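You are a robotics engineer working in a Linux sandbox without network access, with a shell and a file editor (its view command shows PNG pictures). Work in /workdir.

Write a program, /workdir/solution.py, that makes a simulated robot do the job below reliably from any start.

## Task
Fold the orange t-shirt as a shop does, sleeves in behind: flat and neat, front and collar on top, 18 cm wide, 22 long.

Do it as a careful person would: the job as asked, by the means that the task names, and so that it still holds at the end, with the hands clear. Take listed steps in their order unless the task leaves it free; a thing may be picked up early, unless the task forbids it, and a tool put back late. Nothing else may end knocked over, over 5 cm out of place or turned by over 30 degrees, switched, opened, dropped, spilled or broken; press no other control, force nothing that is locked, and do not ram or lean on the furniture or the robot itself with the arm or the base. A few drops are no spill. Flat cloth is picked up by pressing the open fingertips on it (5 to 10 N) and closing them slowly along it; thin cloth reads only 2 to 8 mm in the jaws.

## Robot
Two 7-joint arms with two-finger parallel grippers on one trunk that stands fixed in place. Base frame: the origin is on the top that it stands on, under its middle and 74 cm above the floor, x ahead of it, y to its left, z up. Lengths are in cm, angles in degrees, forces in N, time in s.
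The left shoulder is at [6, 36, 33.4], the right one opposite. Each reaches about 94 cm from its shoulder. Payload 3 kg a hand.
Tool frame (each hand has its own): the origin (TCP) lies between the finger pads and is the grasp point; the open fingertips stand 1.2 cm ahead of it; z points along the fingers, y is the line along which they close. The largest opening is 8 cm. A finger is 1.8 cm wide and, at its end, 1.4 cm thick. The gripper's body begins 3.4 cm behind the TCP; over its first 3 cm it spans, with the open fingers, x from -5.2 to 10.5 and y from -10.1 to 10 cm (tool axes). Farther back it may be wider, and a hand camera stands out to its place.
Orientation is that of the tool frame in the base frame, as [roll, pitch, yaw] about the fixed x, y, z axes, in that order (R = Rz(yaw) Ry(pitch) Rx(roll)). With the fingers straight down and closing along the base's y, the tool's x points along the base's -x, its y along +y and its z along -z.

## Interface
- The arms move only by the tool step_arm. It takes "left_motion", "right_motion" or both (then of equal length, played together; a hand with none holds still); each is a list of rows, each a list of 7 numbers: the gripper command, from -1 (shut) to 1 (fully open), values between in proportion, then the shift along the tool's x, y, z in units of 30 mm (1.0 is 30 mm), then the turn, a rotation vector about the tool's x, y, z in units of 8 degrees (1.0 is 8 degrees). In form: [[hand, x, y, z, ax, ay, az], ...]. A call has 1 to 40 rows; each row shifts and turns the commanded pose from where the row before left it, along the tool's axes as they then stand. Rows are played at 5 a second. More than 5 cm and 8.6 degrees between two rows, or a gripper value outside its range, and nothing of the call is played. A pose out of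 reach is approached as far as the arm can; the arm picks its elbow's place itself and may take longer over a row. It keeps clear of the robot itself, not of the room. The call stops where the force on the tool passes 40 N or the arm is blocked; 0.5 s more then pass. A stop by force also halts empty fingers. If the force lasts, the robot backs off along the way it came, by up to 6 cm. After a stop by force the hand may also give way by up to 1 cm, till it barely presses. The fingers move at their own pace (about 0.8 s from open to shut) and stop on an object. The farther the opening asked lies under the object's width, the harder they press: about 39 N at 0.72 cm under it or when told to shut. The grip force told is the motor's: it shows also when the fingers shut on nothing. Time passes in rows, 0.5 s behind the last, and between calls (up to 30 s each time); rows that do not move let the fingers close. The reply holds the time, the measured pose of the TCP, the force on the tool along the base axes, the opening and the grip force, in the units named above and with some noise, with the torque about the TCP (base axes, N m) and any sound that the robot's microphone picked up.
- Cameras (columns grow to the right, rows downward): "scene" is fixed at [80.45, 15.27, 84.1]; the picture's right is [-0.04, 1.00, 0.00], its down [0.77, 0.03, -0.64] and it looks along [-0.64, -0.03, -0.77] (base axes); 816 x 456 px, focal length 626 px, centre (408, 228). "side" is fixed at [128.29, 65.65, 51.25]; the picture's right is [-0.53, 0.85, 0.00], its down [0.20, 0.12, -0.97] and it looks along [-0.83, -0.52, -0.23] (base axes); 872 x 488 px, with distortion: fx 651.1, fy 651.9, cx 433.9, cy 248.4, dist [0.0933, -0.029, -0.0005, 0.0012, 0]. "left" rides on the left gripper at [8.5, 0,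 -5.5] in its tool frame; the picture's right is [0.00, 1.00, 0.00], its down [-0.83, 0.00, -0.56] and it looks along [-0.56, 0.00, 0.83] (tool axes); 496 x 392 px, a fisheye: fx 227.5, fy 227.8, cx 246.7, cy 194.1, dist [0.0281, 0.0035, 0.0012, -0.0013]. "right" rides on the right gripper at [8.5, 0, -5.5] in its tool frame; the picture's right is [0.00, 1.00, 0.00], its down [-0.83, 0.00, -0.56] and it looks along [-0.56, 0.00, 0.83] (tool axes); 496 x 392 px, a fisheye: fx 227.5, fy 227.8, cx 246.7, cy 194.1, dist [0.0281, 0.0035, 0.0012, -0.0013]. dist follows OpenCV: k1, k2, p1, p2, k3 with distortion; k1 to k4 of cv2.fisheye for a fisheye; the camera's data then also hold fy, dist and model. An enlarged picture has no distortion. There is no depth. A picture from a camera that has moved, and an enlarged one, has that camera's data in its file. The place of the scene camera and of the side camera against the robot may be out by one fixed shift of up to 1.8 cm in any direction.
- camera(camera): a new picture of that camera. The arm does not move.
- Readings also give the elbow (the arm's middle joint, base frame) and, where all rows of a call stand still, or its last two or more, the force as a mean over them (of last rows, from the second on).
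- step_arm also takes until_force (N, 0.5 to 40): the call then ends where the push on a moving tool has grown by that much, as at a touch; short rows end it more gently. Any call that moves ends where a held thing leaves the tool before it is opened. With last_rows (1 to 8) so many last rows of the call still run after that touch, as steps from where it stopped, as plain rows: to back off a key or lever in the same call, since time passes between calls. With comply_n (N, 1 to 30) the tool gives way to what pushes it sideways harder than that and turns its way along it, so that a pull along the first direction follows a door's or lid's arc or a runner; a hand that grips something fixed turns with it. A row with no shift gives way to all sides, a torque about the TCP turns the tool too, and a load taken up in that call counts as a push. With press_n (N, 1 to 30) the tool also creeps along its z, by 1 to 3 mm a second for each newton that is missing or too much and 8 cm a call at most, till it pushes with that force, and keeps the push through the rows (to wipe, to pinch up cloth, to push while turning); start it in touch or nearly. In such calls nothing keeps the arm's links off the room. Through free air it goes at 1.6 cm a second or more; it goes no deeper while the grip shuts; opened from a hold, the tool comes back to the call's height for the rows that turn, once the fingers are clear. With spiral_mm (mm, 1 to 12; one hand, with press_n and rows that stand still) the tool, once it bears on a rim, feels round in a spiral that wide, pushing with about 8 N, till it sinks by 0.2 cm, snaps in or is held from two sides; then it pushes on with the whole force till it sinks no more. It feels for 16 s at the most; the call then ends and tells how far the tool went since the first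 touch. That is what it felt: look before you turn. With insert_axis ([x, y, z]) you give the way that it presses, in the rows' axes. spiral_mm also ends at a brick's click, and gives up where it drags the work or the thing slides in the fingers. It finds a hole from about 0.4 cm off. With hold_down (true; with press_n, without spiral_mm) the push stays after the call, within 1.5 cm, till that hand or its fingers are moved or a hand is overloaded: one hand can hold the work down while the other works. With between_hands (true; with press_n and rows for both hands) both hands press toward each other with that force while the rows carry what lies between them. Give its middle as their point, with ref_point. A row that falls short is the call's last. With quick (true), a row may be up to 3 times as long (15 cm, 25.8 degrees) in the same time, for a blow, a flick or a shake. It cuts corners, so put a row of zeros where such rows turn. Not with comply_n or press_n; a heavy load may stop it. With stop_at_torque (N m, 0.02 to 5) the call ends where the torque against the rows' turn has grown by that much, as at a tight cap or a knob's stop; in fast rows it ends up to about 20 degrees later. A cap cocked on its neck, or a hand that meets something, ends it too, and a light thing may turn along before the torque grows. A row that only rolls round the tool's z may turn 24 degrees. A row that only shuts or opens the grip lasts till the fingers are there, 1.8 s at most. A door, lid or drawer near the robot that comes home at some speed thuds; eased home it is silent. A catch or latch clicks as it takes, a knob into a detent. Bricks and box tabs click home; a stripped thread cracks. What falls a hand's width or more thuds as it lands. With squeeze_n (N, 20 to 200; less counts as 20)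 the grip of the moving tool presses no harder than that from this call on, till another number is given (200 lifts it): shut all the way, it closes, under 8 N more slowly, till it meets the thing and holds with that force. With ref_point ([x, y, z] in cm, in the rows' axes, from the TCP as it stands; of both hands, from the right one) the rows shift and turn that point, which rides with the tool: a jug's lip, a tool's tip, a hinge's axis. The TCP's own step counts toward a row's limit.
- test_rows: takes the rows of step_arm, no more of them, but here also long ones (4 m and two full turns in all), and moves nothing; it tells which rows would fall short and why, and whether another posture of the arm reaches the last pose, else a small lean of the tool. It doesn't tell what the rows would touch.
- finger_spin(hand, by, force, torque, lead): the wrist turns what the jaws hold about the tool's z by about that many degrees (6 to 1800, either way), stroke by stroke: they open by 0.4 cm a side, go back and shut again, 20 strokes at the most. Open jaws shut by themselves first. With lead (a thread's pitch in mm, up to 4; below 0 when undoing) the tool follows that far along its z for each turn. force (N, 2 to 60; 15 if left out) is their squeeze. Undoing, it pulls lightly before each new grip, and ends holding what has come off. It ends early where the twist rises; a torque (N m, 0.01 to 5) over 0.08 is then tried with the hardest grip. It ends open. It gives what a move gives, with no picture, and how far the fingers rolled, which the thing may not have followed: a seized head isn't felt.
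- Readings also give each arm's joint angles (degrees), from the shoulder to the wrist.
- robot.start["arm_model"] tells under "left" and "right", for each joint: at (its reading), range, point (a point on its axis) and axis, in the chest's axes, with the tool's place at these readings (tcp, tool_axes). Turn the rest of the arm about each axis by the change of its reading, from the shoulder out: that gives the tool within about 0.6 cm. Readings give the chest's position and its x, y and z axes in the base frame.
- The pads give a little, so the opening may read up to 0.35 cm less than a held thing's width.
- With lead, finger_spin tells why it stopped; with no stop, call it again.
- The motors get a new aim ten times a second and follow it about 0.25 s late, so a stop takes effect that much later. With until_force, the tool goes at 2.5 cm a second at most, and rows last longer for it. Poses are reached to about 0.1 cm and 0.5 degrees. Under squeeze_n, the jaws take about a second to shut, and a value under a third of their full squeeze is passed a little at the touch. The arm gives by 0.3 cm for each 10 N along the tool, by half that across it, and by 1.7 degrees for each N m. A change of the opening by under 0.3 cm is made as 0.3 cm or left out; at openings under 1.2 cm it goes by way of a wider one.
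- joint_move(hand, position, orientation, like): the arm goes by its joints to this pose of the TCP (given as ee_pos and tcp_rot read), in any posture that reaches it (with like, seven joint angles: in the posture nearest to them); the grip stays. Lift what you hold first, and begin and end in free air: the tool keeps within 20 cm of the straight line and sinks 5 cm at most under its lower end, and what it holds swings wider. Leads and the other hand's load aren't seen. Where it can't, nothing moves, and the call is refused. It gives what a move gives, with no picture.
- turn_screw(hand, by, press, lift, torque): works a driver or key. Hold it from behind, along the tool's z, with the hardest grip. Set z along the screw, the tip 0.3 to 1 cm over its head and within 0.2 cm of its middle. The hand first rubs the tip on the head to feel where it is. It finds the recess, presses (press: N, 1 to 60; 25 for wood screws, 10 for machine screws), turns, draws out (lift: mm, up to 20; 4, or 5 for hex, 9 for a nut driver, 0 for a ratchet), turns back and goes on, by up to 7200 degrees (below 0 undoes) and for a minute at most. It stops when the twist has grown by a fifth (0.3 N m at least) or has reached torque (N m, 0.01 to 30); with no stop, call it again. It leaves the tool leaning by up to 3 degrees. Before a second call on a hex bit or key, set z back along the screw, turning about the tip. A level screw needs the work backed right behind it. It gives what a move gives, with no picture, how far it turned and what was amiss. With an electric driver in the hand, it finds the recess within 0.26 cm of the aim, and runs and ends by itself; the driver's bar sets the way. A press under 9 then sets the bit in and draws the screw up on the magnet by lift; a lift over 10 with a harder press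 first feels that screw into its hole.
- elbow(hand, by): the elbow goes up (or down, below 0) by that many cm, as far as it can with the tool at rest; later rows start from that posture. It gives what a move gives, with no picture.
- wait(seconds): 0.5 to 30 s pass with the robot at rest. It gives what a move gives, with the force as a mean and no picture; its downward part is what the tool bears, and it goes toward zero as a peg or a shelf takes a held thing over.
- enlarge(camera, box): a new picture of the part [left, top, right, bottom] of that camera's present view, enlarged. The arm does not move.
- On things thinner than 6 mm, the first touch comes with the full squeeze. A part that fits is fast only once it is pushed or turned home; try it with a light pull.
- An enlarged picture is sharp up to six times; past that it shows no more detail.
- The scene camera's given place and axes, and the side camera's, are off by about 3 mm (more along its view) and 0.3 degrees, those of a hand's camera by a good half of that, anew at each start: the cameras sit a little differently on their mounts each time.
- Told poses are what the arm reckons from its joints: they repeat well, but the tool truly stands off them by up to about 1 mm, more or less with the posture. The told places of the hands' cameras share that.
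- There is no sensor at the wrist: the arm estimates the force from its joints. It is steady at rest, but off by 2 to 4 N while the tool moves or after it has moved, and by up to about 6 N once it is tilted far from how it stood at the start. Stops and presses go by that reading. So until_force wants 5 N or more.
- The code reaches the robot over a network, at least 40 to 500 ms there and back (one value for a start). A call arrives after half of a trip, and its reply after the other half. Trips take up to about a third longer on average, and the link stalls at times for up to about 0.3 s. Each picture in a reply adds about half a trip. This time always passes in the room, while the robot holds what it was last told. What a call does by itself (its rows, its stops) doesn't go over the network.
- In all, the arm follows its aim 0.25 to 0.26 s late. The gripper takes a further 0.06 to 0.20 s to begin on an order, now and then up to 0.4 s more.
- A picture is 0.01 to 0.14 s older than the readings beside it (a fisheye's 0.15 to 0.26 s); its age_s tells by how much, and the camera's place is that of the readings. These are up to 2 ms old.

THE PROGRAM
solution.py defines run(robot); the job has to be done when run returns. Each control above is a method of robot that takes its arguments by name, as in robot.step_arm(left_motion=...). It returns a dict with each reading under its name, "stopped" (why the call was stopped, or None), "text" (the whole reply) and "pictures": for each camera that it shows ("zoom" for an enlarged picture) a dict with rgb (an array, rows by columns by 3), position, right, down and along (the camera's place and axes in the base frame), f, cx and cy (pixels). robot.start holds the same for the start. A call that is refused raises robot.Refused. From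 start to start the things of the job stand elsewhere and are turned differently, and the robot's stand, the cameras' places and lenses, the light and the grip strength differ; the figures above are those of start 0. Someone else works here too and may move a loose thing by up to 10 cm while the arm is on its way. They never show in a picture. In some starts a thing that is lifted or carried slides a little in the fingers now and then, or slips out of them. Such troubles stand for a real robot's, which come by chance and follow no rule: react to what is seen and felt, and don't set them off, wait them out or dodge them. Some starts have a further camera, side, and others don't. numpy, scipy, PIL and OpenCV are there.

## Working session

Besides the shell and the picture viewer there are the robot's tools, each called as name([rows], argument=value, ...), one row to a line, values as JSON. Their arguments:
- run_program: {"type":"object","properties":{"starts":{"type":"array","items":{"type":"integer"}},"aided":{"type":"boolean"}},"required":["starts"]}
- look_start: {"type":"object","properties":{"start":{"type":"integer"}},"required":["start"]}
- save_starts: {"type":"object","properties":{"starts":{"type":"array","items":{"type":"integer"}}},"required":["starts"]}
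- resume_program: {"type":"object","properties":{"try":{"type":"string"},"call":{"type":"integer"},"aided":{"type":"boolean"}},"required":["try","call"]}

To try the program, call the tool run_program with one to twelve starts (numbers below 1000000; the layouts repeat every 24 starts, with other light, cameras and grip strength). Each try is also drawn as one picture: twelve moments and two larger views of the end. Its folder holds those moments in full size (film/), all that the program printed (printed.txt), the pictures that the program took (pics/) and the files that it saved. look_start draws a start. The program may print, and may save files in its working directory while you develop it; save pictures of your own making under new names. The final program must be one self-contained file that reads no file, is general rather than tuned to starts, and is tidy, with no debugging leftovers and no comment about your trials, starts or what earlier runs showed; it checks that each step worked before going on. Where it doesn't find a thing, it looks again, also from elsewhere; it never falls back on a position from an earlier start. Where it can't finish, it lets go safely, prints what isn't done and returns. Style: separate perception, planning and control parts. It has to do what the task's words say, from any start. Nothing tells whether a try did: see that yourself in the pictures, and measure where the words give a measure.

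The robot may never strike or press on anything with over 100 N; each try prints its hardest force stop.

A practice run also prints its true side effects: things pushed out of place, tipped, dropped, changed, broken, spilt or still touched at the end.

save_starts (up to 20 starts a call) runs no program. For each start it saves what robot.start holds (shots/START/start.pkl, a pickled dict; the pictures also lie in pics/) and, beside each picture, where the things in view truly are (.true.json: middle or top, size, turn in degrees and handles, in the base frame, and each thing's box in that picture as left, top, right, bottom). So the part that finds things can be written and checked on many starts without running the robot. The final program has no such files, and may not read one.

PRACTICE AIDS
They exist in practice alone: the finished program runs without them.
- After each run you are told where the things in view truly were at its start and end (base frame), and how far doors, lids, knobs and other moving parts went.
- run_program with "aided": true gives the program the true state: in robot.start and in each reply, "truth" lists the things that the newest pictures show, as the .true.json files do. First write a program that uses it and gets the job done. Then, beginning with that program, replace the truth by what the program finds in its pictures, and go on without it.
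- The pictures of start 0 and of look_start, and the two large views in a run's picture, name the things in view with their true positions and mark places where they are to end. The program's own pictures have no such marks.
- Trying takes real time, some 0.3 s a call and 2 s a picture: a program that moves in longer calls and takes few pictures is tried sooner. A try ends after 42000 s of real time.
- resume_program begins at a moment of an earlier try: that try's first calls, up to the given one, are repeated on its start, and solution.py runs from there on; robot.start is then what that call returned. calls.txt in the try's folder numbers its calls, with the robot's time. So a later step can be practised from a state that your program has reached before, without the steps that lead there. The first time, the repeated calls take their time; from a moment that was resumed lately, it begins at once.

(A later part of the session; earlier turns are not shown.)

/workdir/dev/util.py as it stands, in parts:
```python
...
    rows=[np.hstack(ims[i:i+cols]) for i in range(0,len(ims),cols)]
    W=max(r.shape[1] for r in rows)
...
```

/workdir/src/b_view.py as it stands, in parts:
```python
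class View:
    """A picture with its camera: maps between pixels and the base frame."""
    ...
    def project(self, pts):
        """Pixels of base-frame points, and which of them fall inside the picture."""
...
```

```bash
cd /workdir; ls -la . src dev runs
```

```text
.:
total 52
drwxr-xr-x  9 agent agent 4096 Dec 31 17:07 .
drwxr-xr-x 22 root  root  4096 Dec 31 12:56 ..
drwxr-xr-x  2 agent agent 4096 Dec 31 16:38 dev
drwxr-xr-x  2 agent agent 4096 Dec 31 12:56 pics
drwxr-xr-x 15 agent agent 4096 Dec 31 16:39 runs
drwxr-xr-x 26 agent agent 4096 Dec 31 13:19 shots
-rw-r--r--  1 agent agent 8446 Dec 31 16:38 solution.py
drwxr-xr-x  2 agent agent 4096 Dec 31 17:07 src
drwxr-xr-x  3 agent agent 4096 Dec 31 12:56 start0
drwxr-xr-x  2 agent agent 4096 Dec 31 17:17 tmp

dev:
total 44
drwxr-xr-x 2 agent agent 4096 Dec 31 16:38 .
drwxr-xr-x 9 agent agent 4096 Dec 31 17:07 ..
-rw-r--r-- 1 agent agent 2573 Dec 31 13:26 cam.py
-rw-r--r-- 1 agent agent 3128 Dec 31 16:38 ctl0.py
-rw-r--r-- 1 agent agent  736 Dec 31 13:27 e1.py
-rw-r--r-- 1 agent agent 1590 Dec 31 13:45 e2.py
-rw-r--r-- 1 agent agent 1604 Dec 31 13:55 e3.py
-rw-r--r-- 1 agent agent 1166 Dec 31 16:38 e4.py
-rw-r--r-- 1 agent agent 1579 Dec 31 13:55 kin.py
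-rw-r--r-- 1 agent agent  540 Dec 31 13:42 sheet.py
-rw-r--r-- 1 agent agent  574 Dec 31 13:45 util.py

runs:
total 60
drwxr-xr-x 15 agent agent 4096 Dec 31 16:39 .
drwxr-xr-x  9 agent agent 4096 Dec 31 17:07 ..
drwxr-xr-x  4 agent agent 4096 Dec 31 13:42 003_start0
drwxr-xr-x  4 agent agent 4096 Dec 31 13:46 004_start10
drwxr-xr-x  4 agent agent 4096 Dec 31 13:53 004_start12
drwxr-xr-x  4 agent agent 4096 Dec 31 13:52 004_start13
drwxr-xr-x  4 agent agent 4096 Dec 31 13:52 004_start4
drwxr-xr-x  4 agent agent 4096 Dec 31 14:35 005_start11
drwxr-xr-x  4 agent agent 4096 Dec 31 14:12 005_start13
drwxr-xr-x  4 agent agent 4096 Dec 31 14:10 005_start17
drwxr-xr-x  4 agent agent 4096 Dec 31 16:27 005_start19
drwxr-xr-x  4 agent agent 4096 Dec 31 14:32 005_start22
drwxr-xr-x  4 agent agent 4096 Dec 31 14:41 005_start4
drwxr-xr-x  4 agent agent 4096 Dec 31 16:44 006_start0
drwxr-xr-x  4 agent agent 4096 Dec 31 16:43 006_start22

src:
total 20
drwxr-xr-x 2 agent agent 4096 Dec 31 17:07 .
drwxr-xr-x 9 agent agent 4096 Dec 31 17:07 ..
-rw-r--r-- 1 agent agent 1436 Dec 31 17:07 a_base.py
-rw-r--r-- 1 agent agent 2549 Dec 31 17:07 b_view.py
-rw-r--r-- 1 agent agent 2881 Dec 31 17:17 e_arm.py
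```

```bash
cd /workdir; cat src/a_base.py src/b_view.py src/e_arm.py
```

```text
"""Fold a crumpled t-shirt the way a shop does, with two arms."""
import itertools
from dataclasses import dataclass, field

import cv2
import numpy as np
from scipy import ndimage
from scipy.optimize import minimize
from scipy.spatial.transform import Rotation as Rot

SIDES = ("left", "right")
SIGN = {"left": 1.0, "right": -1.0}
OTHER = {"left": "right", "right": "left"}
UP = np.array([0.0, 0.0, 1.0])


class Trouble(Exception):
    """A step could not be planned, or did not go as planned."""


def norm(v):
    return np.linalg.norm(v, axis=-1)


def unit(v):
    v = np.asarray(v, float)
    return v / (norm(v)[..., None] + 1e-12)


def at(xy, z):
    return np.array([xy[0], xy[1], z], float)


def bearing(v):
    return float(np.degrees(np.arctan2(v[1], v[0])))


def toward(degrees):
    a = np.radians(degrees)
    return np.stack([np.cos(a), np.sin(a)], -1)


def left_of(v):
    v = np.asarray(v, float)
    return np.stack([-v[..., 1], v[..., 0]], -1)


def wrap(degrees, period=360.0):
    return (degrees + period / 2) % period - period / 2


def turn(rotvec):
    v = np.asarray(rotvec, float)
    return Rot.from_rotvec(v.reshape(-1, 3)).as_matrix().reshape(*v.shape, 3)


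def turn_between(start, end):
    """Rotation vectors, in base axes, that take the orientations `start` to `end`."""
    m = end @ np.swapaxes(start, -1, -2)
    return Rot.from_matrix(m.reshape(-1, 3, 3)).as_rotvec().reshape(m.shape[:-1])


class View:
    """A picture with its camera: maps between pixels and the base frame."""

    def __init__(self, pic):
        self.rgb = np.ascontiguousarray(pic["rgb"], dtype=np.uint8)
        self.pos = np.array(pic["position"], float)
        self.axes = np.array([pic["right"], pic["down"], pic["along"]], float)
        self.focal = np.array([pic["f"], pic.get("fy") or pic["f"]], float)
        self.centre = np.array([pic["cx"], pic["cy"]], float)
        self.model = pic.get("model")
        self.dist = np.array(pic["dist"], float) if self.model else None

    def project(self, pts):
        """Pixels of base-frame points, and which of them fall inside the picture."""
        c = (np.asarray(pts, float) - self.pos) @ self.axes.T
        if self.model == "fisheye":
            r = np.hypot(c[..., 0], c[..., 1]) + 1e-9
            t = np.arctan2(r, c[..., 2])
            xy = c[..., :2] * (t * np.polyval([*self.dist[::-1], 1], t * t) / r)[..., None]
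            ok = t < 1.12
        else:
            xy = c[..., :2] / np.maximum(c[..., 2:], 1e-3)
            r2 = (xy ** 2).sum(-1)
            ok = (c[..., 2] > 0) & (r2 < (1.0 if self.model else 25.0))
            if self.model:
                xy = xy * (1 + self.dist[0] * r2 + self.dist[1] * r2 * r2)[..., None]
        px = xy * self.focal + self.centre
        h, w = self.rgb.shape[:2]
        ok = ok & (px[..., 0] >= 0) & (px[..., 0] <= w - 1) & (px[..., 1] >= 0) & (px[..., 1] <= h - 1)
        return px, ok

    def rays(self, px):
        """Unit directions, in the base frame, of the rays through these pixels."""
        xy = (np.asarray(px, float) - self.centre) / self.focal
        rd = np.hypot(xy[..., 0], xy[..., 1]) + 1e-9
        t = rd
        if self.model == "fisheye":
            for _ in range(6):
                t = rd / np.polyval([*self.dist[::-1], 1], t * t)
        else:
            for _ in range(6 if self.model else 0):
                t = rd / (1 + self.dist[0] * t ** 2 + self.dist[1] * t ** 4)
            t = np.arctan(t)
        c = np.concatenate([xy * (np.sin(t) / rd)[..., None], np.cos(t)[..., None]], -1)
        return c @ self.axes

    def on_level(self, px, z=0.0):
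        d = self.rays(px)
        return self.pos + d * ((z - self.pos[2]) / d[..., 2])[..., None]

    def sample(self, pts, image=None):
        px, ok = self.project(pts)
        px = np.clip(px, -9999, 9999).astype(np.float32)
        out = cv2.remap(self.rgb if image is None else image, px[..., 0], px[..., 1], cv2.INTER_LINEAR)
        return out, ok


class Arm:
    """Kinematics and bulk of one arm. All methods work on many postures at once."""

    HAND = np.array([[0, -7.5, -6, 2.8], [0, 7.5, -6, 2.8], [0, -7.5, -8.5, 2.8], [0, 7.5, -8.5, 2.8],
                     [0, -3.2, -7, 3.4], [0, 3.2, -7, 3.4], [-3.4, 0, -6.5, 2.0], [8.8, 0, -6, 2.0],
                     [5, 0, -8.5, 1.5], [-4.3, 4.3, -14, 2.7], [0, 0, -14, 4.6], [0, 0, -20, 4.8], [0, 0, -26, 5.0]])
    RADII = np.r_[HAND[:, 3], 6.0, 5.5, 5.5, 6.5, 6.5, 10.0, 8.0]

    def __init__(self, side, model, chest):
        self.sign = SIGN[side]
        self.start = np.radians(model["at"])
        self.limits = np.radians(model["range"])
        self.points = np.array(model["point"]) + chest
        self.axes = unit(model["axis"])
        self.skew = [np.cross(np.eye(3), a) for a in self.axes]
        self.tcp = np.array(model["tcp"]) + chest
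        self.tool = Rot.from_matrix(np.array(model["tool_axes"]).T).as_matrix()
        self.base = self.points[0, :2]

    def forward(self, q):
        """TCP, tool orientation, and a point and the direction of each joint axis."""
        rot, shift, points, axes = np.tile(np.eye(3), (len(q), 1, 1)), 0.0, [], []
        for axis, skew, point, angle in zip(self.axes, self.skew, self.points, (q - self.start).T[..., None, None]):
            points.append(rot @ point + shift)
            axes.append(rot @ axis)
            rot = rot @ (np.eye(3) + np.sin(angle) * skew + (1 - np.cos(angle)) * (skew @ skew))
            shift = points[-1] - rot @ point
        return rot @ self.tcp + shift, rot @ self.tool, np.stack(points, 1), np.stack(axes, 1)

    def follow(self, q, pos, rot):
        """One step of least joint motion toward the poses, which is how the arm picks its posture."""
        tcp, tool, points, axes = self.forward(q)
        jac = np.concatenate([np.cross(axes, tcp[:, None] - points) / 100, axes], -1)
        twist = np.cross(tool, rot, axis=1).sum(-1) / 2
        error = np.concatenate([(pos - tcp) / 100, twist], -1)[..., None]
        step = (jac @ np.linalg.solve(np.swapaxes(jac, 1, 2) @ jac + 2e-5 * np.eye(6), error))[..., 0]
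        return np.clip(q + step, *self.limits.T)

    def spheres(self, q):
        """TCP and the centres of the spheres that cover hand, forearm and upper arm."""
        tcp, tool, points, axes = self.forward(q)
        hand = tcp[:, None] + (self.HAND[:, :3] * [1, self.sign, 1]) @ np.swapaxes(tool, 1, 2)
        shoulder, elbow, wrist, aside = points[:, 1], points[:, 3], points[:, 5], -self.sign * axes[:, 5]
        back = axes[:, 4] * np.sign(((elbow - wrist) * axes[:, 4]).sum(-1, keepdims=True))
        links = [wrist, wrist + 7.5 * aside, wrist + 7 * aside + 10 * back, wrist + 3 * aside + 19 * back,
                 wrist + 29 * back, elbow, (shoulder + points[:, 2]) / 2]
        return tcp, np.concatenate([hand, np.stack(links, 1)], 1)
```

```bash
cd /workdir; cat dev/ctl0.py dev/util.py dev/sheet.py; cat dev/e3.py
```

```text
import pickle, time
T0=time.time(); LIMIT=1200
def log(*a,**k):
    with open('log.txt','a') as f: print(*a,file=f)
def shirt(st):
    return ([t for t in st.get('truth',[]) if 'shirt' in t['name']]+[None])[0]
class Arms:
    def __init__(self, robot):
        self.robot = robot
        self.state = robot.start
        self.pos = {}; self.rot = {}
        self.grip = {s: (1.0 if robot.start[s+'_grip_width']>2 else -1.0) for s in SIDES}
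        self.sync(); self.n=0; self.strict=True
    def measured(self, s):
        return np.array(self.state[s+'_ee_pos'],float), Rot.from_euler('xyz', self.state[s+'_tcp_rot'], degrees=True).as_matrix()
    def sync(self):
        for s in SIDES: self.pos[s], self.rot[s] = self.measured(s)
    def play(self, paths, **kw):
        n=len(next(iter(paths.values())))
        for k in range(0,n,40):
            rows={}
            for s,path in paths.items():
                p,R=self.pos[s],self.rot[s]; rr=[]
                for q,Q,g in path[k:k+40]:
                    rr.append([float(g),*(R.T@(q-p)/3),*(Rot.from_matrix(R.T@Q).as_rotvec(degrees=True)/8)])
                    p,R=q,Q; self.grip[s]=g
                rows[s+'_motion']=np.array(rr).tolist()
                self.pos[s],self.rot[s]=p,R
            t=time.time()
            if t-T0>LIMIT: raise SystemError('time guard')
            self.state=self.robot.step_arm(**rows,**kw)
            st=self.state
            for s in paths:
                p,R=self.measured(s)
                log(f"t={st['clock']} real={time.time()-t:.1f} rows={len(rr)} {s} want={self.pos[s].round(2)} got={p} rot_err={np.degrees(Rot.from_matrix(R.T@self.rot[s]).magnitude()):.1f} F={st[s+'_wrist_force']} w={st[s+'_grip_width']} q={st[s+'_joint angles']} stop={st['stopped']} el={st[s+'_elbow']}",flush=True)
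            if st['stopped']:
                self.sync(); break
            if any(np.linalg.norm(self.measured(s)[0]-self.pos[s])>1.5 for s in paths) and 'press_n' not in kw:
                log('SHORT'); self.sync()
                if self.strict: raise SystemError('fell short')
        return self.state
    def line(self, goals, step=4.5, hold=0, **kw):
        G={}; n=1
        for s,g in goals.items():
            q=np.array(g[0],float) if g[0] is not None else self.pos[s]
            Q=g[1] if len(g)>1 and g[1] is not None else self.rot[s]
            gr=g[2] if len(g)>2 else self.grip[s]
            rv=Rot.from_matrix(Q@self.rot[s].T).as_rotvec()
            n=max(n,int(np.ceil(max(np.linalg.norm(q-self.pos[s])/step,np.degrees(np.linalg.norm(rv))/8))))
            G[s]=(q,rv,gr)
        ts=[(i+1)/n for i in range(n)]+[1]*hold
        return self.play({s:[(self.pos[s]+(q-self.pos[s])*t,turn(rv*t)@self.rot[s],gr) for t in ts] for s,(q,rv,gr) in G.items()},**kw)
    def snap(self, cam, box=None):
        t=time.time()
        r=self.robot.enlarge(camera=cam,box=box) if box else self.robot.camera(camera=cam)
        pic=r['pictures']['zoom' if box else cam]
        log('pic',self.n,cam,box,pic['rgb'].shape,pic['f'],r.get('clock'),f'real={time.time()-t:.1f}',flush=True); self.n+=1
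        return View(pic)
import json, cv2, numpy as np, pickle, glob
def pic(path):
    d=json.load(open(path[:-4]+'.json')); d['rgb']=cv2.imread(path)[:,:,::-1].copy(); return d
def start(i): return pickle.load(open(f'/workdir/shots/{i}/start.pkl','rb'))
def tile(ims,cols,out,h=None):
    if h: ims=[cv2.resize(im,(int(im.shape[1]*h/im.shape[0]),h),interpolation=cv2.INTER_AREA) for im in ims]
    rows=[np.hstack(ims[i:i+cols]) for i in range(0,len(ims),cols)]
    W=max(r.shape[1] for r in rows)
    cv2.imwrite(out,np.vstack([np.pad(r,((0,0),(0,W-r.shape[1]),(0,0))) for r in rows])[:,:,::-1])
import sys, cv2, numpy as np, os
out=sys.argv[1]; cols=int(sys.argv[2]); h=int(sys.argv[3]); fs=sys.argv[4:]
ims=[]
for f in fs:
    im=cv2.imread(f); im=cv2.resize(im,(int(im.shape[1]*h/im.shape[0]),h),interpolation=cv2.INTER_AREA if h<im.shape[0] else cv2.INTER_CUBIC)
    cv2.putText(im,os.path.basename(f)[:-4],(4,16),0,0.5,(0,255,255),1); ims.append(im)
rows=[np.hstack(ims[i:i+cols]) for i in range(0,len(ims),cols)]
W=max(r.shape[1] for r in rows)
cv2.imwrite(out,np.vstack([np.pad(r,((0,0),(0,W-r.shape[1]),(0,0))) for r in rows]))
def run(robot):
    a=Arms(robot)
    tr=shirt(robot.start)
    c=np.array(tr['centre'][:2]); n=np.array(tr['neck'][:2])-c
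    ang=np.arctan2(n[1],n[0])-np.arctan2(-9.9,-2.3); R2=turn([0,0,ang])[:2,:2]
    tips=[(c+R2@(np.array(t)-[18.6,-.2]),R2@o) for t,o in (([27.6,4.6],[.85,.5]),([9.0,.4],[-1,0]))]
    tips.sort(key=lambda t:-t[0][0])
    for s,(g,out) in zip(SIDES,tips):
        sg=SIGN[s]
        h=np.degrees(np.arctan2(out[1],out[0])); h=(h+30*sg+90)%180-90-30*sg
        h=np.clip(-sg*h,20,80)*-sg
        a.line({s:([*g,9],down_tool(h,-15),0.2)})
        a.line({s:([*g,1.45],None)},step=2.6)
        a.line({s:([*g,1.5],None,-1)},step=0.01)
        if s=='left': a.line({s:([g[0]+5,g[1]+9,12],down_tool(-20,-15))})
    x0=20 if abs(ang)>1.5 else 14
    a.line({'left':([36,17,50],down_tool(0,-30)),'right':([36,-17,50],down_tool(0,-30))})
    log(shirt(a.state))
    a.line({'left':([36,24,50],None),'right':([36,-24,50],None)},step=0.5,until_force=6)
    log(shirt(a.state)); a.snap('side'); a.snap('scene')
    w=(a.pos['left'][1]-a.pos['right'][1])/2-1
    a.line({'left':([x0,w,38],down_tool(0,-45)),'right':([x0,-w,38],down_tool(0,-45))})
    a.line({'left':([x0+8,w,20],None),'right':([x0+8,-w,20],None)})
    a.line({'left':([x0+27,w,2.5],None),'right':([x0+27,-w,2.5],None)})
    a.line({'left':([x0+27.1,w,2.5],None,0),'right':([x0+27.1,-w,2.5],None,0)},step=0.04)
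    a.line({'left':([x0+27,16,38],down_tool(0,-34),1),'right':([x0+27,-16,38],down_tool(0,-34),1)})
    a.snap('left'); a.snap('right'); a.snap('left',[50,0,350,300]); a.snap('right',[146,0,446,300]); a.snap('scene')
```

View /workdir/start0/pics/000_scene.png

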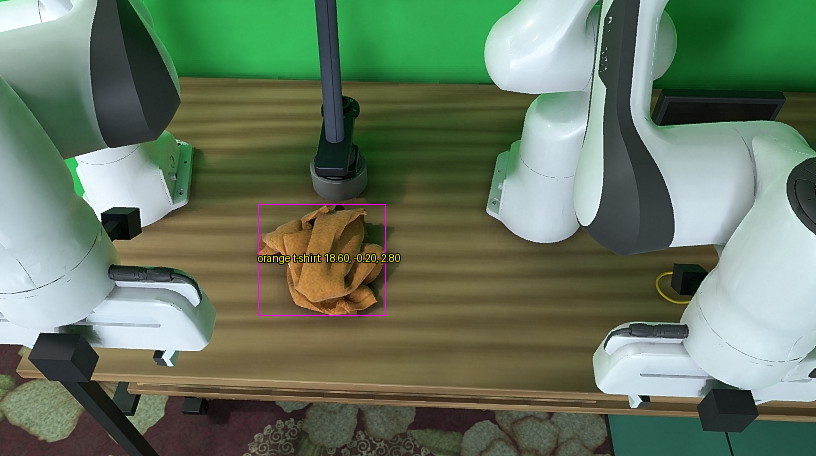

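```bash
cd /workdir; ls runs/005_start17 runs/005_start17/* runs/006_start0/pics; cat runs/005_start17/calls.txt | cut -c1-200; cat runs/005_start17/log.txt | cut -c1-260 | head -50
```

```text
runs/005_start17/calls.txt
runs/005_start17/film.png
runs/005_start17/log.txt
runs/005_start17/printed.txt
runs/005_start17/solution.py

runs/005_start17:
calls.txt
film
film.png
log.txt
pics
printed.txt
solution.py

runs/005_start17/film:
00_0s.png
01_6s.png
02_6s.png
03_12s.png
04_19s.png
05_27s.png
06_27s.png
07_27s.png
08_34s.png
09_39s.png
10_39s.png
11_39s.png

runs/005_start17/pics:
000_left.json
000_left.png
000_right.json
000_right.png
000_scene.json
000_scene.png
000_side.json
000_side.png
014_side.json
014_side.png
015_scene.json
015_scene.png
022_left.json
022_left.png
023_right.json
023_right.png
024_zoom.json
024_zoom.png
025_zoom.json
025_zoom.png
026_scene.json
026_scene.png

runs/006_start0/pics:
000_left.json
000_left.png
000_right.json
000_right.png
000_scene.json
000_scene.png
000_side.json
000_side.png
014_left.json
014_left.png
015_zoom.json
015_zoom.png
016_right.json
016_right.png
017_zoom.json
017_zoom.png
1 2.1 s step_arm
2 3.3 s step_arm
3 6.3 s step_arm
4 7.7 s step_arm
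5 11.6 s step_arm
6 12.8 s step_arm
7 19.2 s step_arm
8 23.2 s step_arm
9 26.9 s step_arm
10 27.0 s camera
11 27.4 s camera
12 29.0 s step_arm
13 30.6 s step_arm
14 33.9 s step_arm
15 36.1 s step_arm
16 38.3 s step_arm
17 38.3 s camera
18 38.5 s camera
19 38.6 s enlarge
20 38.7 s enlarge
21 38.9 s camera
t=2.1 real=5.3 rows=7 left want=[32.1 -0.4  9. ] got=[32.12 -0.4   8.94] rot_err=0.0 F=[0.7, 0.5, 0.9] w=4.79 q=[38.8, 15.7, 13.1, 138.3, 6.8, 39.4, 26.1] stop=None pics=[]
t=3.3 real=19.5 rows=3 left want=[32.1  -0.4   1.45] got=[32.17 -0.52  1.58] rot_err=0.2 F=[-2.3, -0.6, 10.6] w=4.79 q=[40.1, 27.4, 11.5, 135.9, 4.4, 30.1, 26.9] stop=None pics=[]
t=6.3 real=74.1 rows=5 left want=[32.1 -0.4  1.5] got=[32.21 -0.45  1.58] rot_err=0.2 F=[-1.4, 1.1, 5.5] w=0.34 q=[39.9, 27.4, 11.6, 136.0, 4.5, 30.1, 26.8] stop=None pics=[]
t=7.7 real=43.7 rows=4 left want=[37.1  8.6 12. ] got=[37.09  8.62 11.92] rot_err=0.2 F=[-0.4, -0.2, -0.1] w=0.34 q=[30.3, 7.3, 9.4, 143.8, 5.6, 43.2, 15.4] stop=None pics=[]
t=11.6 real=105.2 rows=13 right want=[13.5 -4.6  9. ] got=[13.55 -4.57  9.05] rot_err=0.3 F=[-0.1, -2.4, 0.1] w=4.79 q=[39.9, 0.0, 34.7, 161.8, 20.7, 31.0, 25.2] stop=None pics=[]
t=12.8 real=28.3 rows=3 right want=[13.5  -4.6   1.45] got=[13.63 -4.59  1.63] rot_err=0.4 F=[0.9, -0.2, 10.3] w=4.79 q=[44.3, 18.7, 25.8, 159.4, 5.1, 15.7, 34.4] stop=None pics=[]
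t=19.2 real=184.2 rows=5 right want=[13.5 -4.6  1.5] got=[13.62 -4.56  1.68] rot_err=0.3 F=[1.1, -2.3, 5.0] w=0.3 q=[44.2, 18.5, 25.9, 159.4, 5.1, 15.8, 34.1] stop=None pics=[]
t=23.2 real=110.1 rows=13 left want=[36. 17. 50.] got=[35.97 17.   49.99] rot_err=0.1 F=[0.1, 0.2, -0.1] w=0.34 q=[24.9, -18.3, -0.5, 111.9, 12.8, 113.6, 26.6] stop=None pics=[]
t=23.2 real=110.1 rows=13 right want=[ 36. -17.  50.] got=[ 36.07 -16.99  50.04] rot_err=0.3 F=[-1.0, -1.9, 0.1] w=0.3 q=[14.6, -18.1, 7.9, 111.3, 14.3, 114.7, 24.1] stop=None pics=[]
{'name': 'orange t-shirt', 'centre': [35.0, -0.4, 37.2], 'corners': [[37.3, 17.0, 49.8], [31.7, 17.1, 48.0], [34.5, -17.1, 47.7], [37.5, -17.1, 48.9]], 'top_z': 51.6, 'own_corners': [[35.0, -16.3, 18.1], [33.2, 14.3, 20.0], [35.5, 16.9, 48.8], [36.9, -16.3, 47
t=26.9 real=96.9 rows=14 left want=[36. 24. 50.] got=[35.91 23.79 50.01] rot_err=0.1 F=[-0.1, -3.3, -1.0] w=0.34 q=[22.0, -22.5, -4.8, 115.3, 7.9, 115.6, 19.8] stop=stopped in row 14 (right hand): the force on the tool changed by as much as was asked; the comm
t=26.9 real=96.9 rows=14 right want=[ 36. -24.  50.] got=[ 35.96 -23.62  50.07] rot_err=0.3 F=[0.5, 4.1, -0.1] w=0.42 q=[12.1, -22.1, 3.3, 114.8, 9.7, 116.4, 16.6] stop=stopped in row 14 (right hand): the force on the tool changed by as much as was asked; the 
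{'name': 'orange t-shirt', 'centre': [35.3, 0.1, 41.6], 'corners': [[37.2, 23.8, 49.8], [33.5, 24.0, 48.5], [35.8, -23.7, 49.4], [37.5, -23.6, 49.8]], 'top_z': 51.7, 'own_corners': [[35.9, -14.9, 21.8], [34.8, 14.2, 23.2], [35.4, 23.8, 48.9], [36.6, -22.2, 48.
pic 0 side None (488, 872, 3) 651.1 None real=4.4
pic 1 scene None (456, 816, 3) 626.4 None real=9.0
t=29.0 real=34.4 rows=5 left want=[20.  22.7 38. ] got=[20.04 22.73 37.99] rot_err=0.2 F=[0.0, -1.1, 0.0] w=0.34 q=[23.0, -40.2, 0.1, 148.9, 17.4, 112.8, 23.9] stop=None pics=[]
t=29.0 real=34.4 rows=5 right want=[ 20.  -22.7  38. ] got=[ 20.14 -22.8   37.96] rot_err=0.1 F=[2.1, 3.0, -2.6] w=0.34 q=[14.7, -40.3, 6.7, 148.5, 18.8, 114.3, 19.2] stop=None pics=[]
t=30.6 real=34.7 rows=5 left want=[28.  22.7 20. ] got=[28.19 22.71 20.03] rot_err=0.2 F=[1.0, -2.0, 0.8] w=0.34 q=[21.0, -10.0, -0.7, 152.1, 14.2, 81.3, 12.8] stop=None pics=[]
t=30.6 real=34.7 rows=5 right want=[ 28.  -22.7  20. ] got=[ 28.17 -22.89  19.96] rot_err=0.1 F=[0.1, 0.7, 0.6] w=0.34 q=[12.1, -10.0, 8.0, 152.0, 15.2, 81.7, 11.2] stop=None pics=[]
t=33.9 real=66.6 rows=6 left want=[47.  22.7  2.5] got=[43.25 22.54  5.02] rot_err=0.1 F=[0.8, -1.1, 0.6] w=0.34 q=[19.1, 30.2, -3.9, 123.5, 13.2, 71.1, 5.6] stop=stopped in row 6 (right hand): the arm was blocked (hand on something outside); the commanded pos
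t=33.9 real=66.6 rows=6 right want=[ 47.  -22.7   2.5] got=[ 44.46 -22.76   4.91] rot_err=0.2 F=[3.2, -0.5, -2.1] w=0.34 q=[9.7, 31.4, 4.8, 121.5, 8.3, 71.1, 9.1] stop=stopped in row 6 (right hand): the arm was blocked (hand on something outside); the commande
t=36.1 real=25.7 rows=40 left want=[44.58 22.6   4.15] got=[43.35 22.58  4.94] rot_err=0.1 F=[-0.6, 0.0, 0.3] w=4.03 q=[19.0, 30.4, -3.9, 123.3, 13.2, 71.1, 5.6] stop=stopped in row 7 (right hand): the arm was blocked (hand on something outside); the commanded
t=36.1 real=25.7 rows=40 right want=[ 45.37 -22.74   4.08] got=[ 44.45 -22.76   4.91] rot_err=0.0 F=[3.4, -2.1, -2.2] w=4.07 q=[9.7, 31.4, 4.8, 121.5, 8.3, 71.1, 9.1] stop=stopped in row 7 (right hand): the arm was blocked (hand on something outside); the comm
t=38.3 real=4.4 rows=8 left want=[47. 16. 38.] got=[46.95 15.99 38.02] rot_err=0.3 F=[-0.5, 0.7, -0.8] w=8.02 q=[21.5, 2.5, -1.1, 106.6, 11.6, 102.7, 19.6] stop=None pics=[]
t=38.3 real=4.4 rows=8 right want=[ 47. -16.  38.] got=[ 46.94 -16.    38.03] rot_err=0.3 F=[1.0, -0.8, -2.9] w=8.02 q=[12.2, 2.7, 8.5, 106.4, 11.1, 102.9, 20.0] stop=None pics=[]
pic 2 left None (392, 496, 3) 227.5 None real=1.9
pic 3 right None (392, 496, 3) 227.5 None real=1.3
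pic 4 left [50, 0, 350, 300] (496, 496, 3) 176.3 None real=1.4
pic 5 right [146, 0, 446, 300] (496, 496, 3) 175.9 None real=1.3
pic 6 scene None (456, 816, 3) 626.4 None real=1.0
```

```bash
cd /workdir; python3 dev/sheet.py tmp/s.jpg 3 380 runs/005_start17/pics/014_side.png runs/005_start17/pics/022_left.png runs/005_start17/pics/023_right.png runs/005_start17/pics/015_scene.png runs/005_start17/pics/024_zoom.png runs/005_start17/pics/025_zoom.png
```

```text
(no output)
```

View /workdir/tmp/s.jpg

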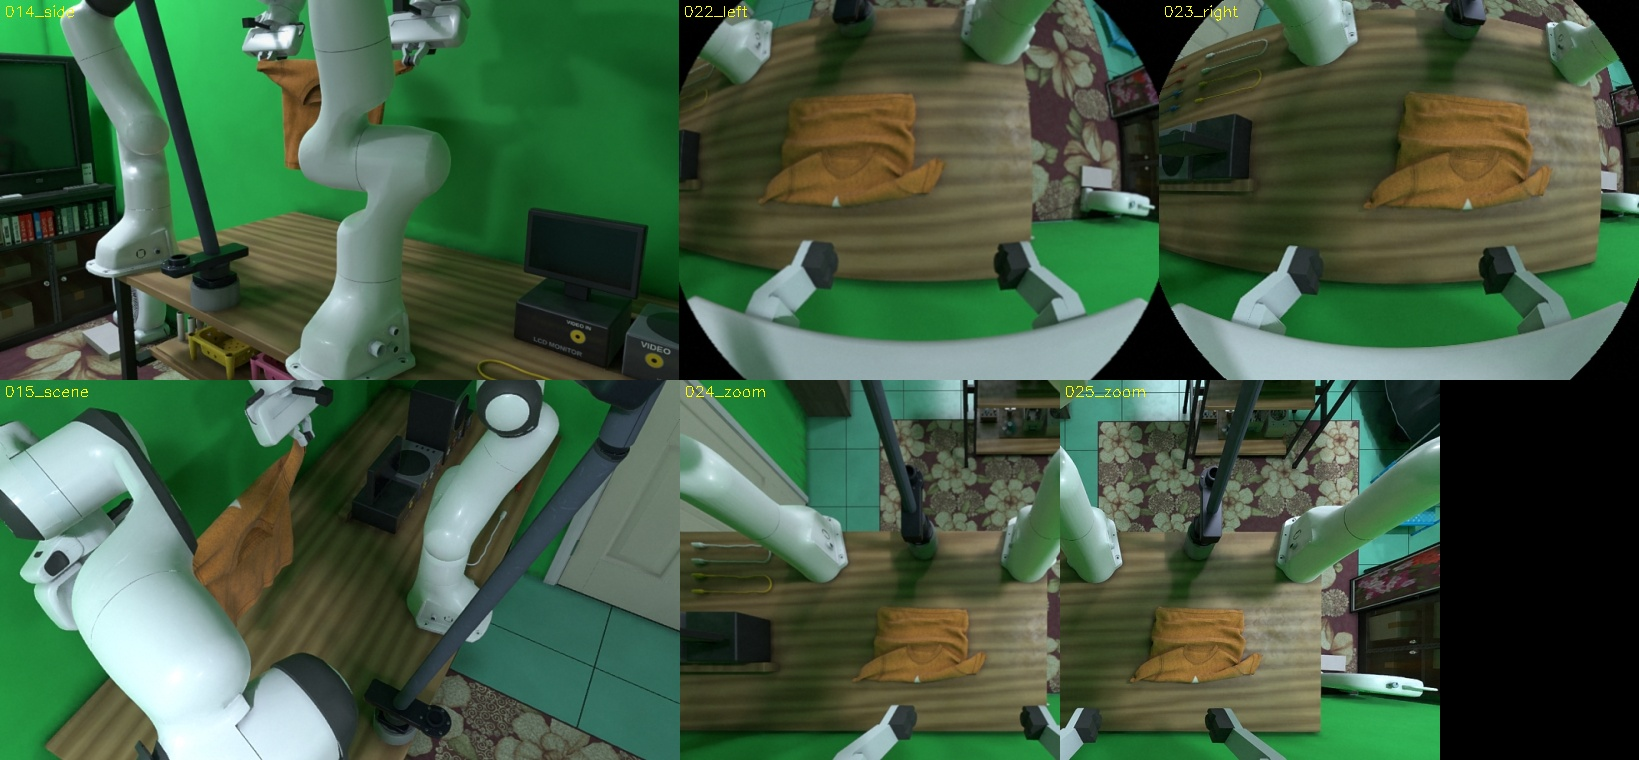

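```bash
cd /workdir; cat dev/e4.py; grep -n "" runs/006_start0/log.txt | cut -c1-230 | tail -12; python3 - <<'E'
import pickle,numpy as np
s=pickle.load(open('shots/0/start.pkl','rb'))
print(s['arm_model']['left']['range'], s['arm_model']['right']['range'])
for i in range(24):
    s=pickle.load(open(f'shots/{i}/start.pkl','rb'))
    print(i,s['left_ee_pos'],s['right_ee_pos'],s['left_tcp_rot'][2],s['right_tcp_rot'][2], s['chest position'])
E
```

```text
def run(robot):
    a=Arms(robot); a.strict=False
    def both(p,h,pt=0,**k): return a.line({s:([p[0],p[1]*SIGN[s],p[2]],down_tool(h*SIGN[s],pt)) for s in SIDES},**k)
    both([42,22,33],-30)
    for s in SIDES:
        try:
            r=robot.joint_move(hand=s,position=[36,18*SIGN[s],32],orientation=Rot.from_matrix(down_tool(-90*SIGN[s])).as_euler('xyz',degrees=True).tolist(),like=[-83,60,127,152,-45,78,-13])
            a.state=r; log(r['text'])
        except robot.Refused as e: log('refused',e)
    a.sync()
    for k in range(2):
        both([41,13,12],0); both([9,15,12],-90); both([14,20,40],-90); both([52,13,42],-90); both([26,12,38],-90,-20)
        if k==0:
            for s in SIDES: a.snap(s); a.snap(s,[98,46,398,346])
    for y in (8,7,6,5.5,5): both([30,y,14],-90)
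    for x in (16,13,11,9): both([x,7,14],-90)
    both([30,16,14],-90); both([30,16,14],0)
    for y in (12,11,10.5,10): both([30,y,14],0)
    both([30,16,14],-45); both([22,22,13],-45); both([32,16,30],-90)
    a.line({'left':([32,0,62],None),'right':([32,-25,20],None)},step=13,quick=True)
    a.line({'left':([32,25,14],None),'right':([32,-10,20],None)},step=10,quick=True)
96:t=89.9 real=4.8 rows=1 right want=[ 30. -10.  14.] got=[ 29.96 -10.19  13.96] rot_err=1.0 F=[-0.2, -8.1, -0.6] w=8.0 q=[-24.6, -46.3, 84.0, 159.4, 67.7, 51.5, 1.2] stop=None el=[-10.81, -19.29, 55.8]
97:t=92.1 real=5.7 rows=6 left want=[30. 16. 14.] got=[30.04 16.08 14.11] rot_err=0.2 F=[0.9, -0.7, -1.7] w=8.0 q=[16.1, -18.8, 29.7, 171.3, 21.3, 26.8, -19.8] stop=None el=[1.6, 33.0, 65.6]
98:t=92.1 real=5.7 rows=6 right want=[ 30. -16.  14.] got=[ 29.98 -16.01  14.03] rot_err=0.2 F=[-1.2, 0.0, 0.3] w=8.0 q=[-19.4, -40.6, 74.6, 166.9, 61.8, 45.5, -46.9] stop=None el=[-9.19, -22.19, 58.79]
99:t=94.2 real=6.2 rows=3 left want=[22. 22. 13.] got=[26.08 19.17 13.56] rot_err=0.4 F=[-1.3, -1.4, -0.8] w=8.0 q=[-15.0, -70.0, 81.7, 173.7, 79.6, 71.2, -53.2] stop=None el=[-20.2, 20.51, 45.31]
100:t=94.2 real=6.2 rows=3 right want=[ 22. -22.  13.] got=[ 25.94 -18.96  13.52] rot_err=0.1 F=[0.2, 0.2, -0.5] w=8.0 q=[-14.3, -69.6, 81.7, 173.8, 79.6, 70.6, -52.7] stop=None el=[-20.3, -20.89, 45.5]
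101:SHORT
102:t=96.5 real=7.0 rows=6 left want=[32. 16. 30.] got=[31.97 15.94 30.08] rot_err=0.4 F=[-1.3, -0.2, -0.6] w=8.0 q=[-23.6, -66.1, 53.8, 155.1, 48.2, 81.7, -94.0] stop=None el=[-16.0, 19.09, 50.59]
103:t=96.5 real=7.0 rows=6 right want=[ 32. -16.  30.] got=[ 32.04 -16.    30.01] rot_err=0.3 F=[-0.6, 0.1, -0.2] w=8.0 q=[-23.5, -65.7, 53.7, 155.2, 48.0, 81.4, -93.7] stop=None el=[-15.9, -19.19, 50.78]
104:t=98.5 real=5.4 rows=3 left want=[32.  0. 62.] got=[31.76 -0.08 61.96] rot_err=0.3 F=[-0.9, 1.6, -1.4] w=8.0 q=[-35.7, -40.9, 52.0, 89.3, 34.1, 114.0, -66.1] stop=None el=[-3.91, 20.88, 60.61]
105:t=98.5 real=5.4 rows=3 right want=[ 32. -25.  20.] got=[ 32.   -24.96  20.03] rot_err=0.3 F=[0.7, 1.0, -0.7] w=8.0 q=[-26.1, -60.5, 60.7, 170.4, 56.7, 65.3, -107.1] stop=None el=[-13.7, -18.29, 52.51]
106:t=100.9 real=6.4 rows=6 left want=[32. 25. 14.] got=[31.95 24.94 14.13] rot_err=0.3 F=[-0.4, -0.3, -0.8] w=8.0 q=[-28.8, -45.9, 71.1, 172.0, 64.5, 48.7, -109.0] stop=None el=[-8.49, 19.08, 57.29]
107:t=100.9 real=6.4 rows=6 right want=[ 32. -10.  20.] got=[32.02 -9.92 19.99] rot_err=0.4 F=[0.0, 0.5, 0.5] w=8.0 q=[-25.2, -57.0, 74.5, 155.1, 61.8, 66.1, -89.1] stop=None el=[-13.5, -17.99, 52.5]
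[[-164.0, 164.0], [-99.0, 99.0], [-164.0, 164.0], [6.0, 174.0], [-164.0, 164.0], [-33.0, 179.0], [-209.0, 119.0]] [[-164.0, 164.0], [-99.0, 99.0], [-164.0, 164.0], [6.0, 174.0], [-164.0, 164.0], [-33.0, 179.0], [-209.0, 119.0]]
0 [52.58, 41.81, 26.21] [53.56, -11.52, 33.35] 179.9 180.0 [0.01, 0.0, 33.41]
1 [52.87, 14.18, 30.34] [43.28, -31.92, 32.92] -180.0 179.9 [0.0, -0.01, 33.41]
2 [54.61, 12.38, 31.33] [49.44, -31.6, 25.83] -180.0 -180.0 [-0.01, 0.01, 33.4]
3 [50.75, 36.7, 32.97] [68.23, -11.58, 31.4] 179.9 -179.9 [-0.01, 0.0, 33.41]
4 [49.51, 26.27, 32.81] [66.09, -8.26, 26.08] -179.9 179.9 [-0.01, -0.01, 33.4]
5 [59.2, 31.65, 29.36] [68.26, -12.26, 36.32] -180.0 -180.0 [-0.0, -0.0, 33.4]
6 [53.34, 31.29, 34.07] [48.2, -5.75, 36.24] 179.9 179.9 [-0.01, 0.02, 33.39]
7 [55.14, 9.82, 29.41] [44.55, -36.55, 26.47] -180.0 180.0 [0.01, -0.0, 33.4]
8 [50.96, 36.74, 33.08] [55.2, -16.56, 26.38] 180.0 -180.0 [-0.02, 0.01, 33.41]
9 [55.7, 5.83, 36.12] [56.25, -37.97, 27.45] 179.8 -180.0 [0.0, -0.02, 33.4]
10 [58.53, 37.0, 30.33] [48.04, -6.55, 36.12] 179.9 -180.0 [-0.01, -0.01, 33.4]
11 [43.11, 44.17, 33.11] [48.31, -4.46, 31.22] 179.9 -180.0 [0.0, 0.01, 33.39]
12 [53.6, 35.52, 31.45] [52.6, -16.72, 34.26] 179.9 179.9 [-0.01, -0.02, 33.4]
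13 [56.77, 35.91, 27.05] [55.38, -8.02, 34.24] 179.9 180.0 [0.01, 0.01, 33.4]
14 [48.34, 32.58, 35.36] [59.44, -10.12, 26.05] 180.0 -179.6 [0.01, 0.01, 33.4]
15 [46.42, 48.54, 34.78] [54.04, -8.83, 27.53] 179.9 180.0 [-0.0, 0.0, 33.39]
16 [47.0, 32.17, 32.63] [51.48, -7.43, 34.02] -180.0 179.9 [-0.01, -0.03, 33.39]
17 [54.75, 11.78, 26.38] [58.08, -32.85, 29.08] 180.0 180.0 [0.01, -0.01, 33.43]
18 [47.51, 31.53, 27.44] [61.04, -12.71, 33.22] 180.0 -180.0 [-0.02, 0.01, 33.4]
19 [53.88, 42.08, 35.03] [56.4, -8.69, 31.16] -179.8 179.9 [-0.01, -0.01, 33.39]
20 [47.93, 31.34, 36.06] [57.45, -8.35, 28.28] 179.9 179.8 [-0.0, -0.0, 33.41]
21 [51.52, 31.52, 33.2] [64.87, -16.99, 33.63] -180.0 179.9 [-0.0, 0.0, 33.4]
22 [36.03, 49.83, 35.87] [48.0, 7.22, 36.23] -180.0 -180.0 [-0.0, -0.01, 33.4]
23 [48.7, 29.55, 32.21] [50.73, -9.01, 33.66] -180.0 179.8 [0.0, -0.0, 33.38]
```

```bash
cd /workdir; cat > tmp/ov.py <<'E'
import sys; sys.path.insert(0,'dev')
from util import *
exec(open('src/a_base.py').read()+open('src/b_view.py').read())
caps=[((0,0,0),(0,0,5),5.2),((-6,0,11),(5.5,0,11),3.6),((2,0,12),(-12,0,70),2.5)]
for s in (1,-1):
    caps+=[((6,36*s,0),(6,36*s,30),8.5),((6,36*s,31),(6,36*s,31.1),12.5)]
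ims=[]
for f in ['runs/005_start17/pics/014_side.png','runs/005_start17/pics/015_scene.png','start0/pics/000_side.png','start0/pics/000_scene.png']:
    v=View(pic(f)); im=v.rgb.copy()
    for a,b,r in caps:
        for t in np.linspace(0,1,5):
            c=np.array(a)*(1-t)+np.array(b)*t
            px,_=v.project(c); cv2.circle(im,tuple(int(x) for x in px),int(r*v.focal[0]/((c-v.pos)@v.axes[2])),(255,0,0),1)
    ims.append(im)
tile(ims,2,'tmp/s.jpg',440)
E
python3 tmp/ov.py
```

```text
(no output)
```

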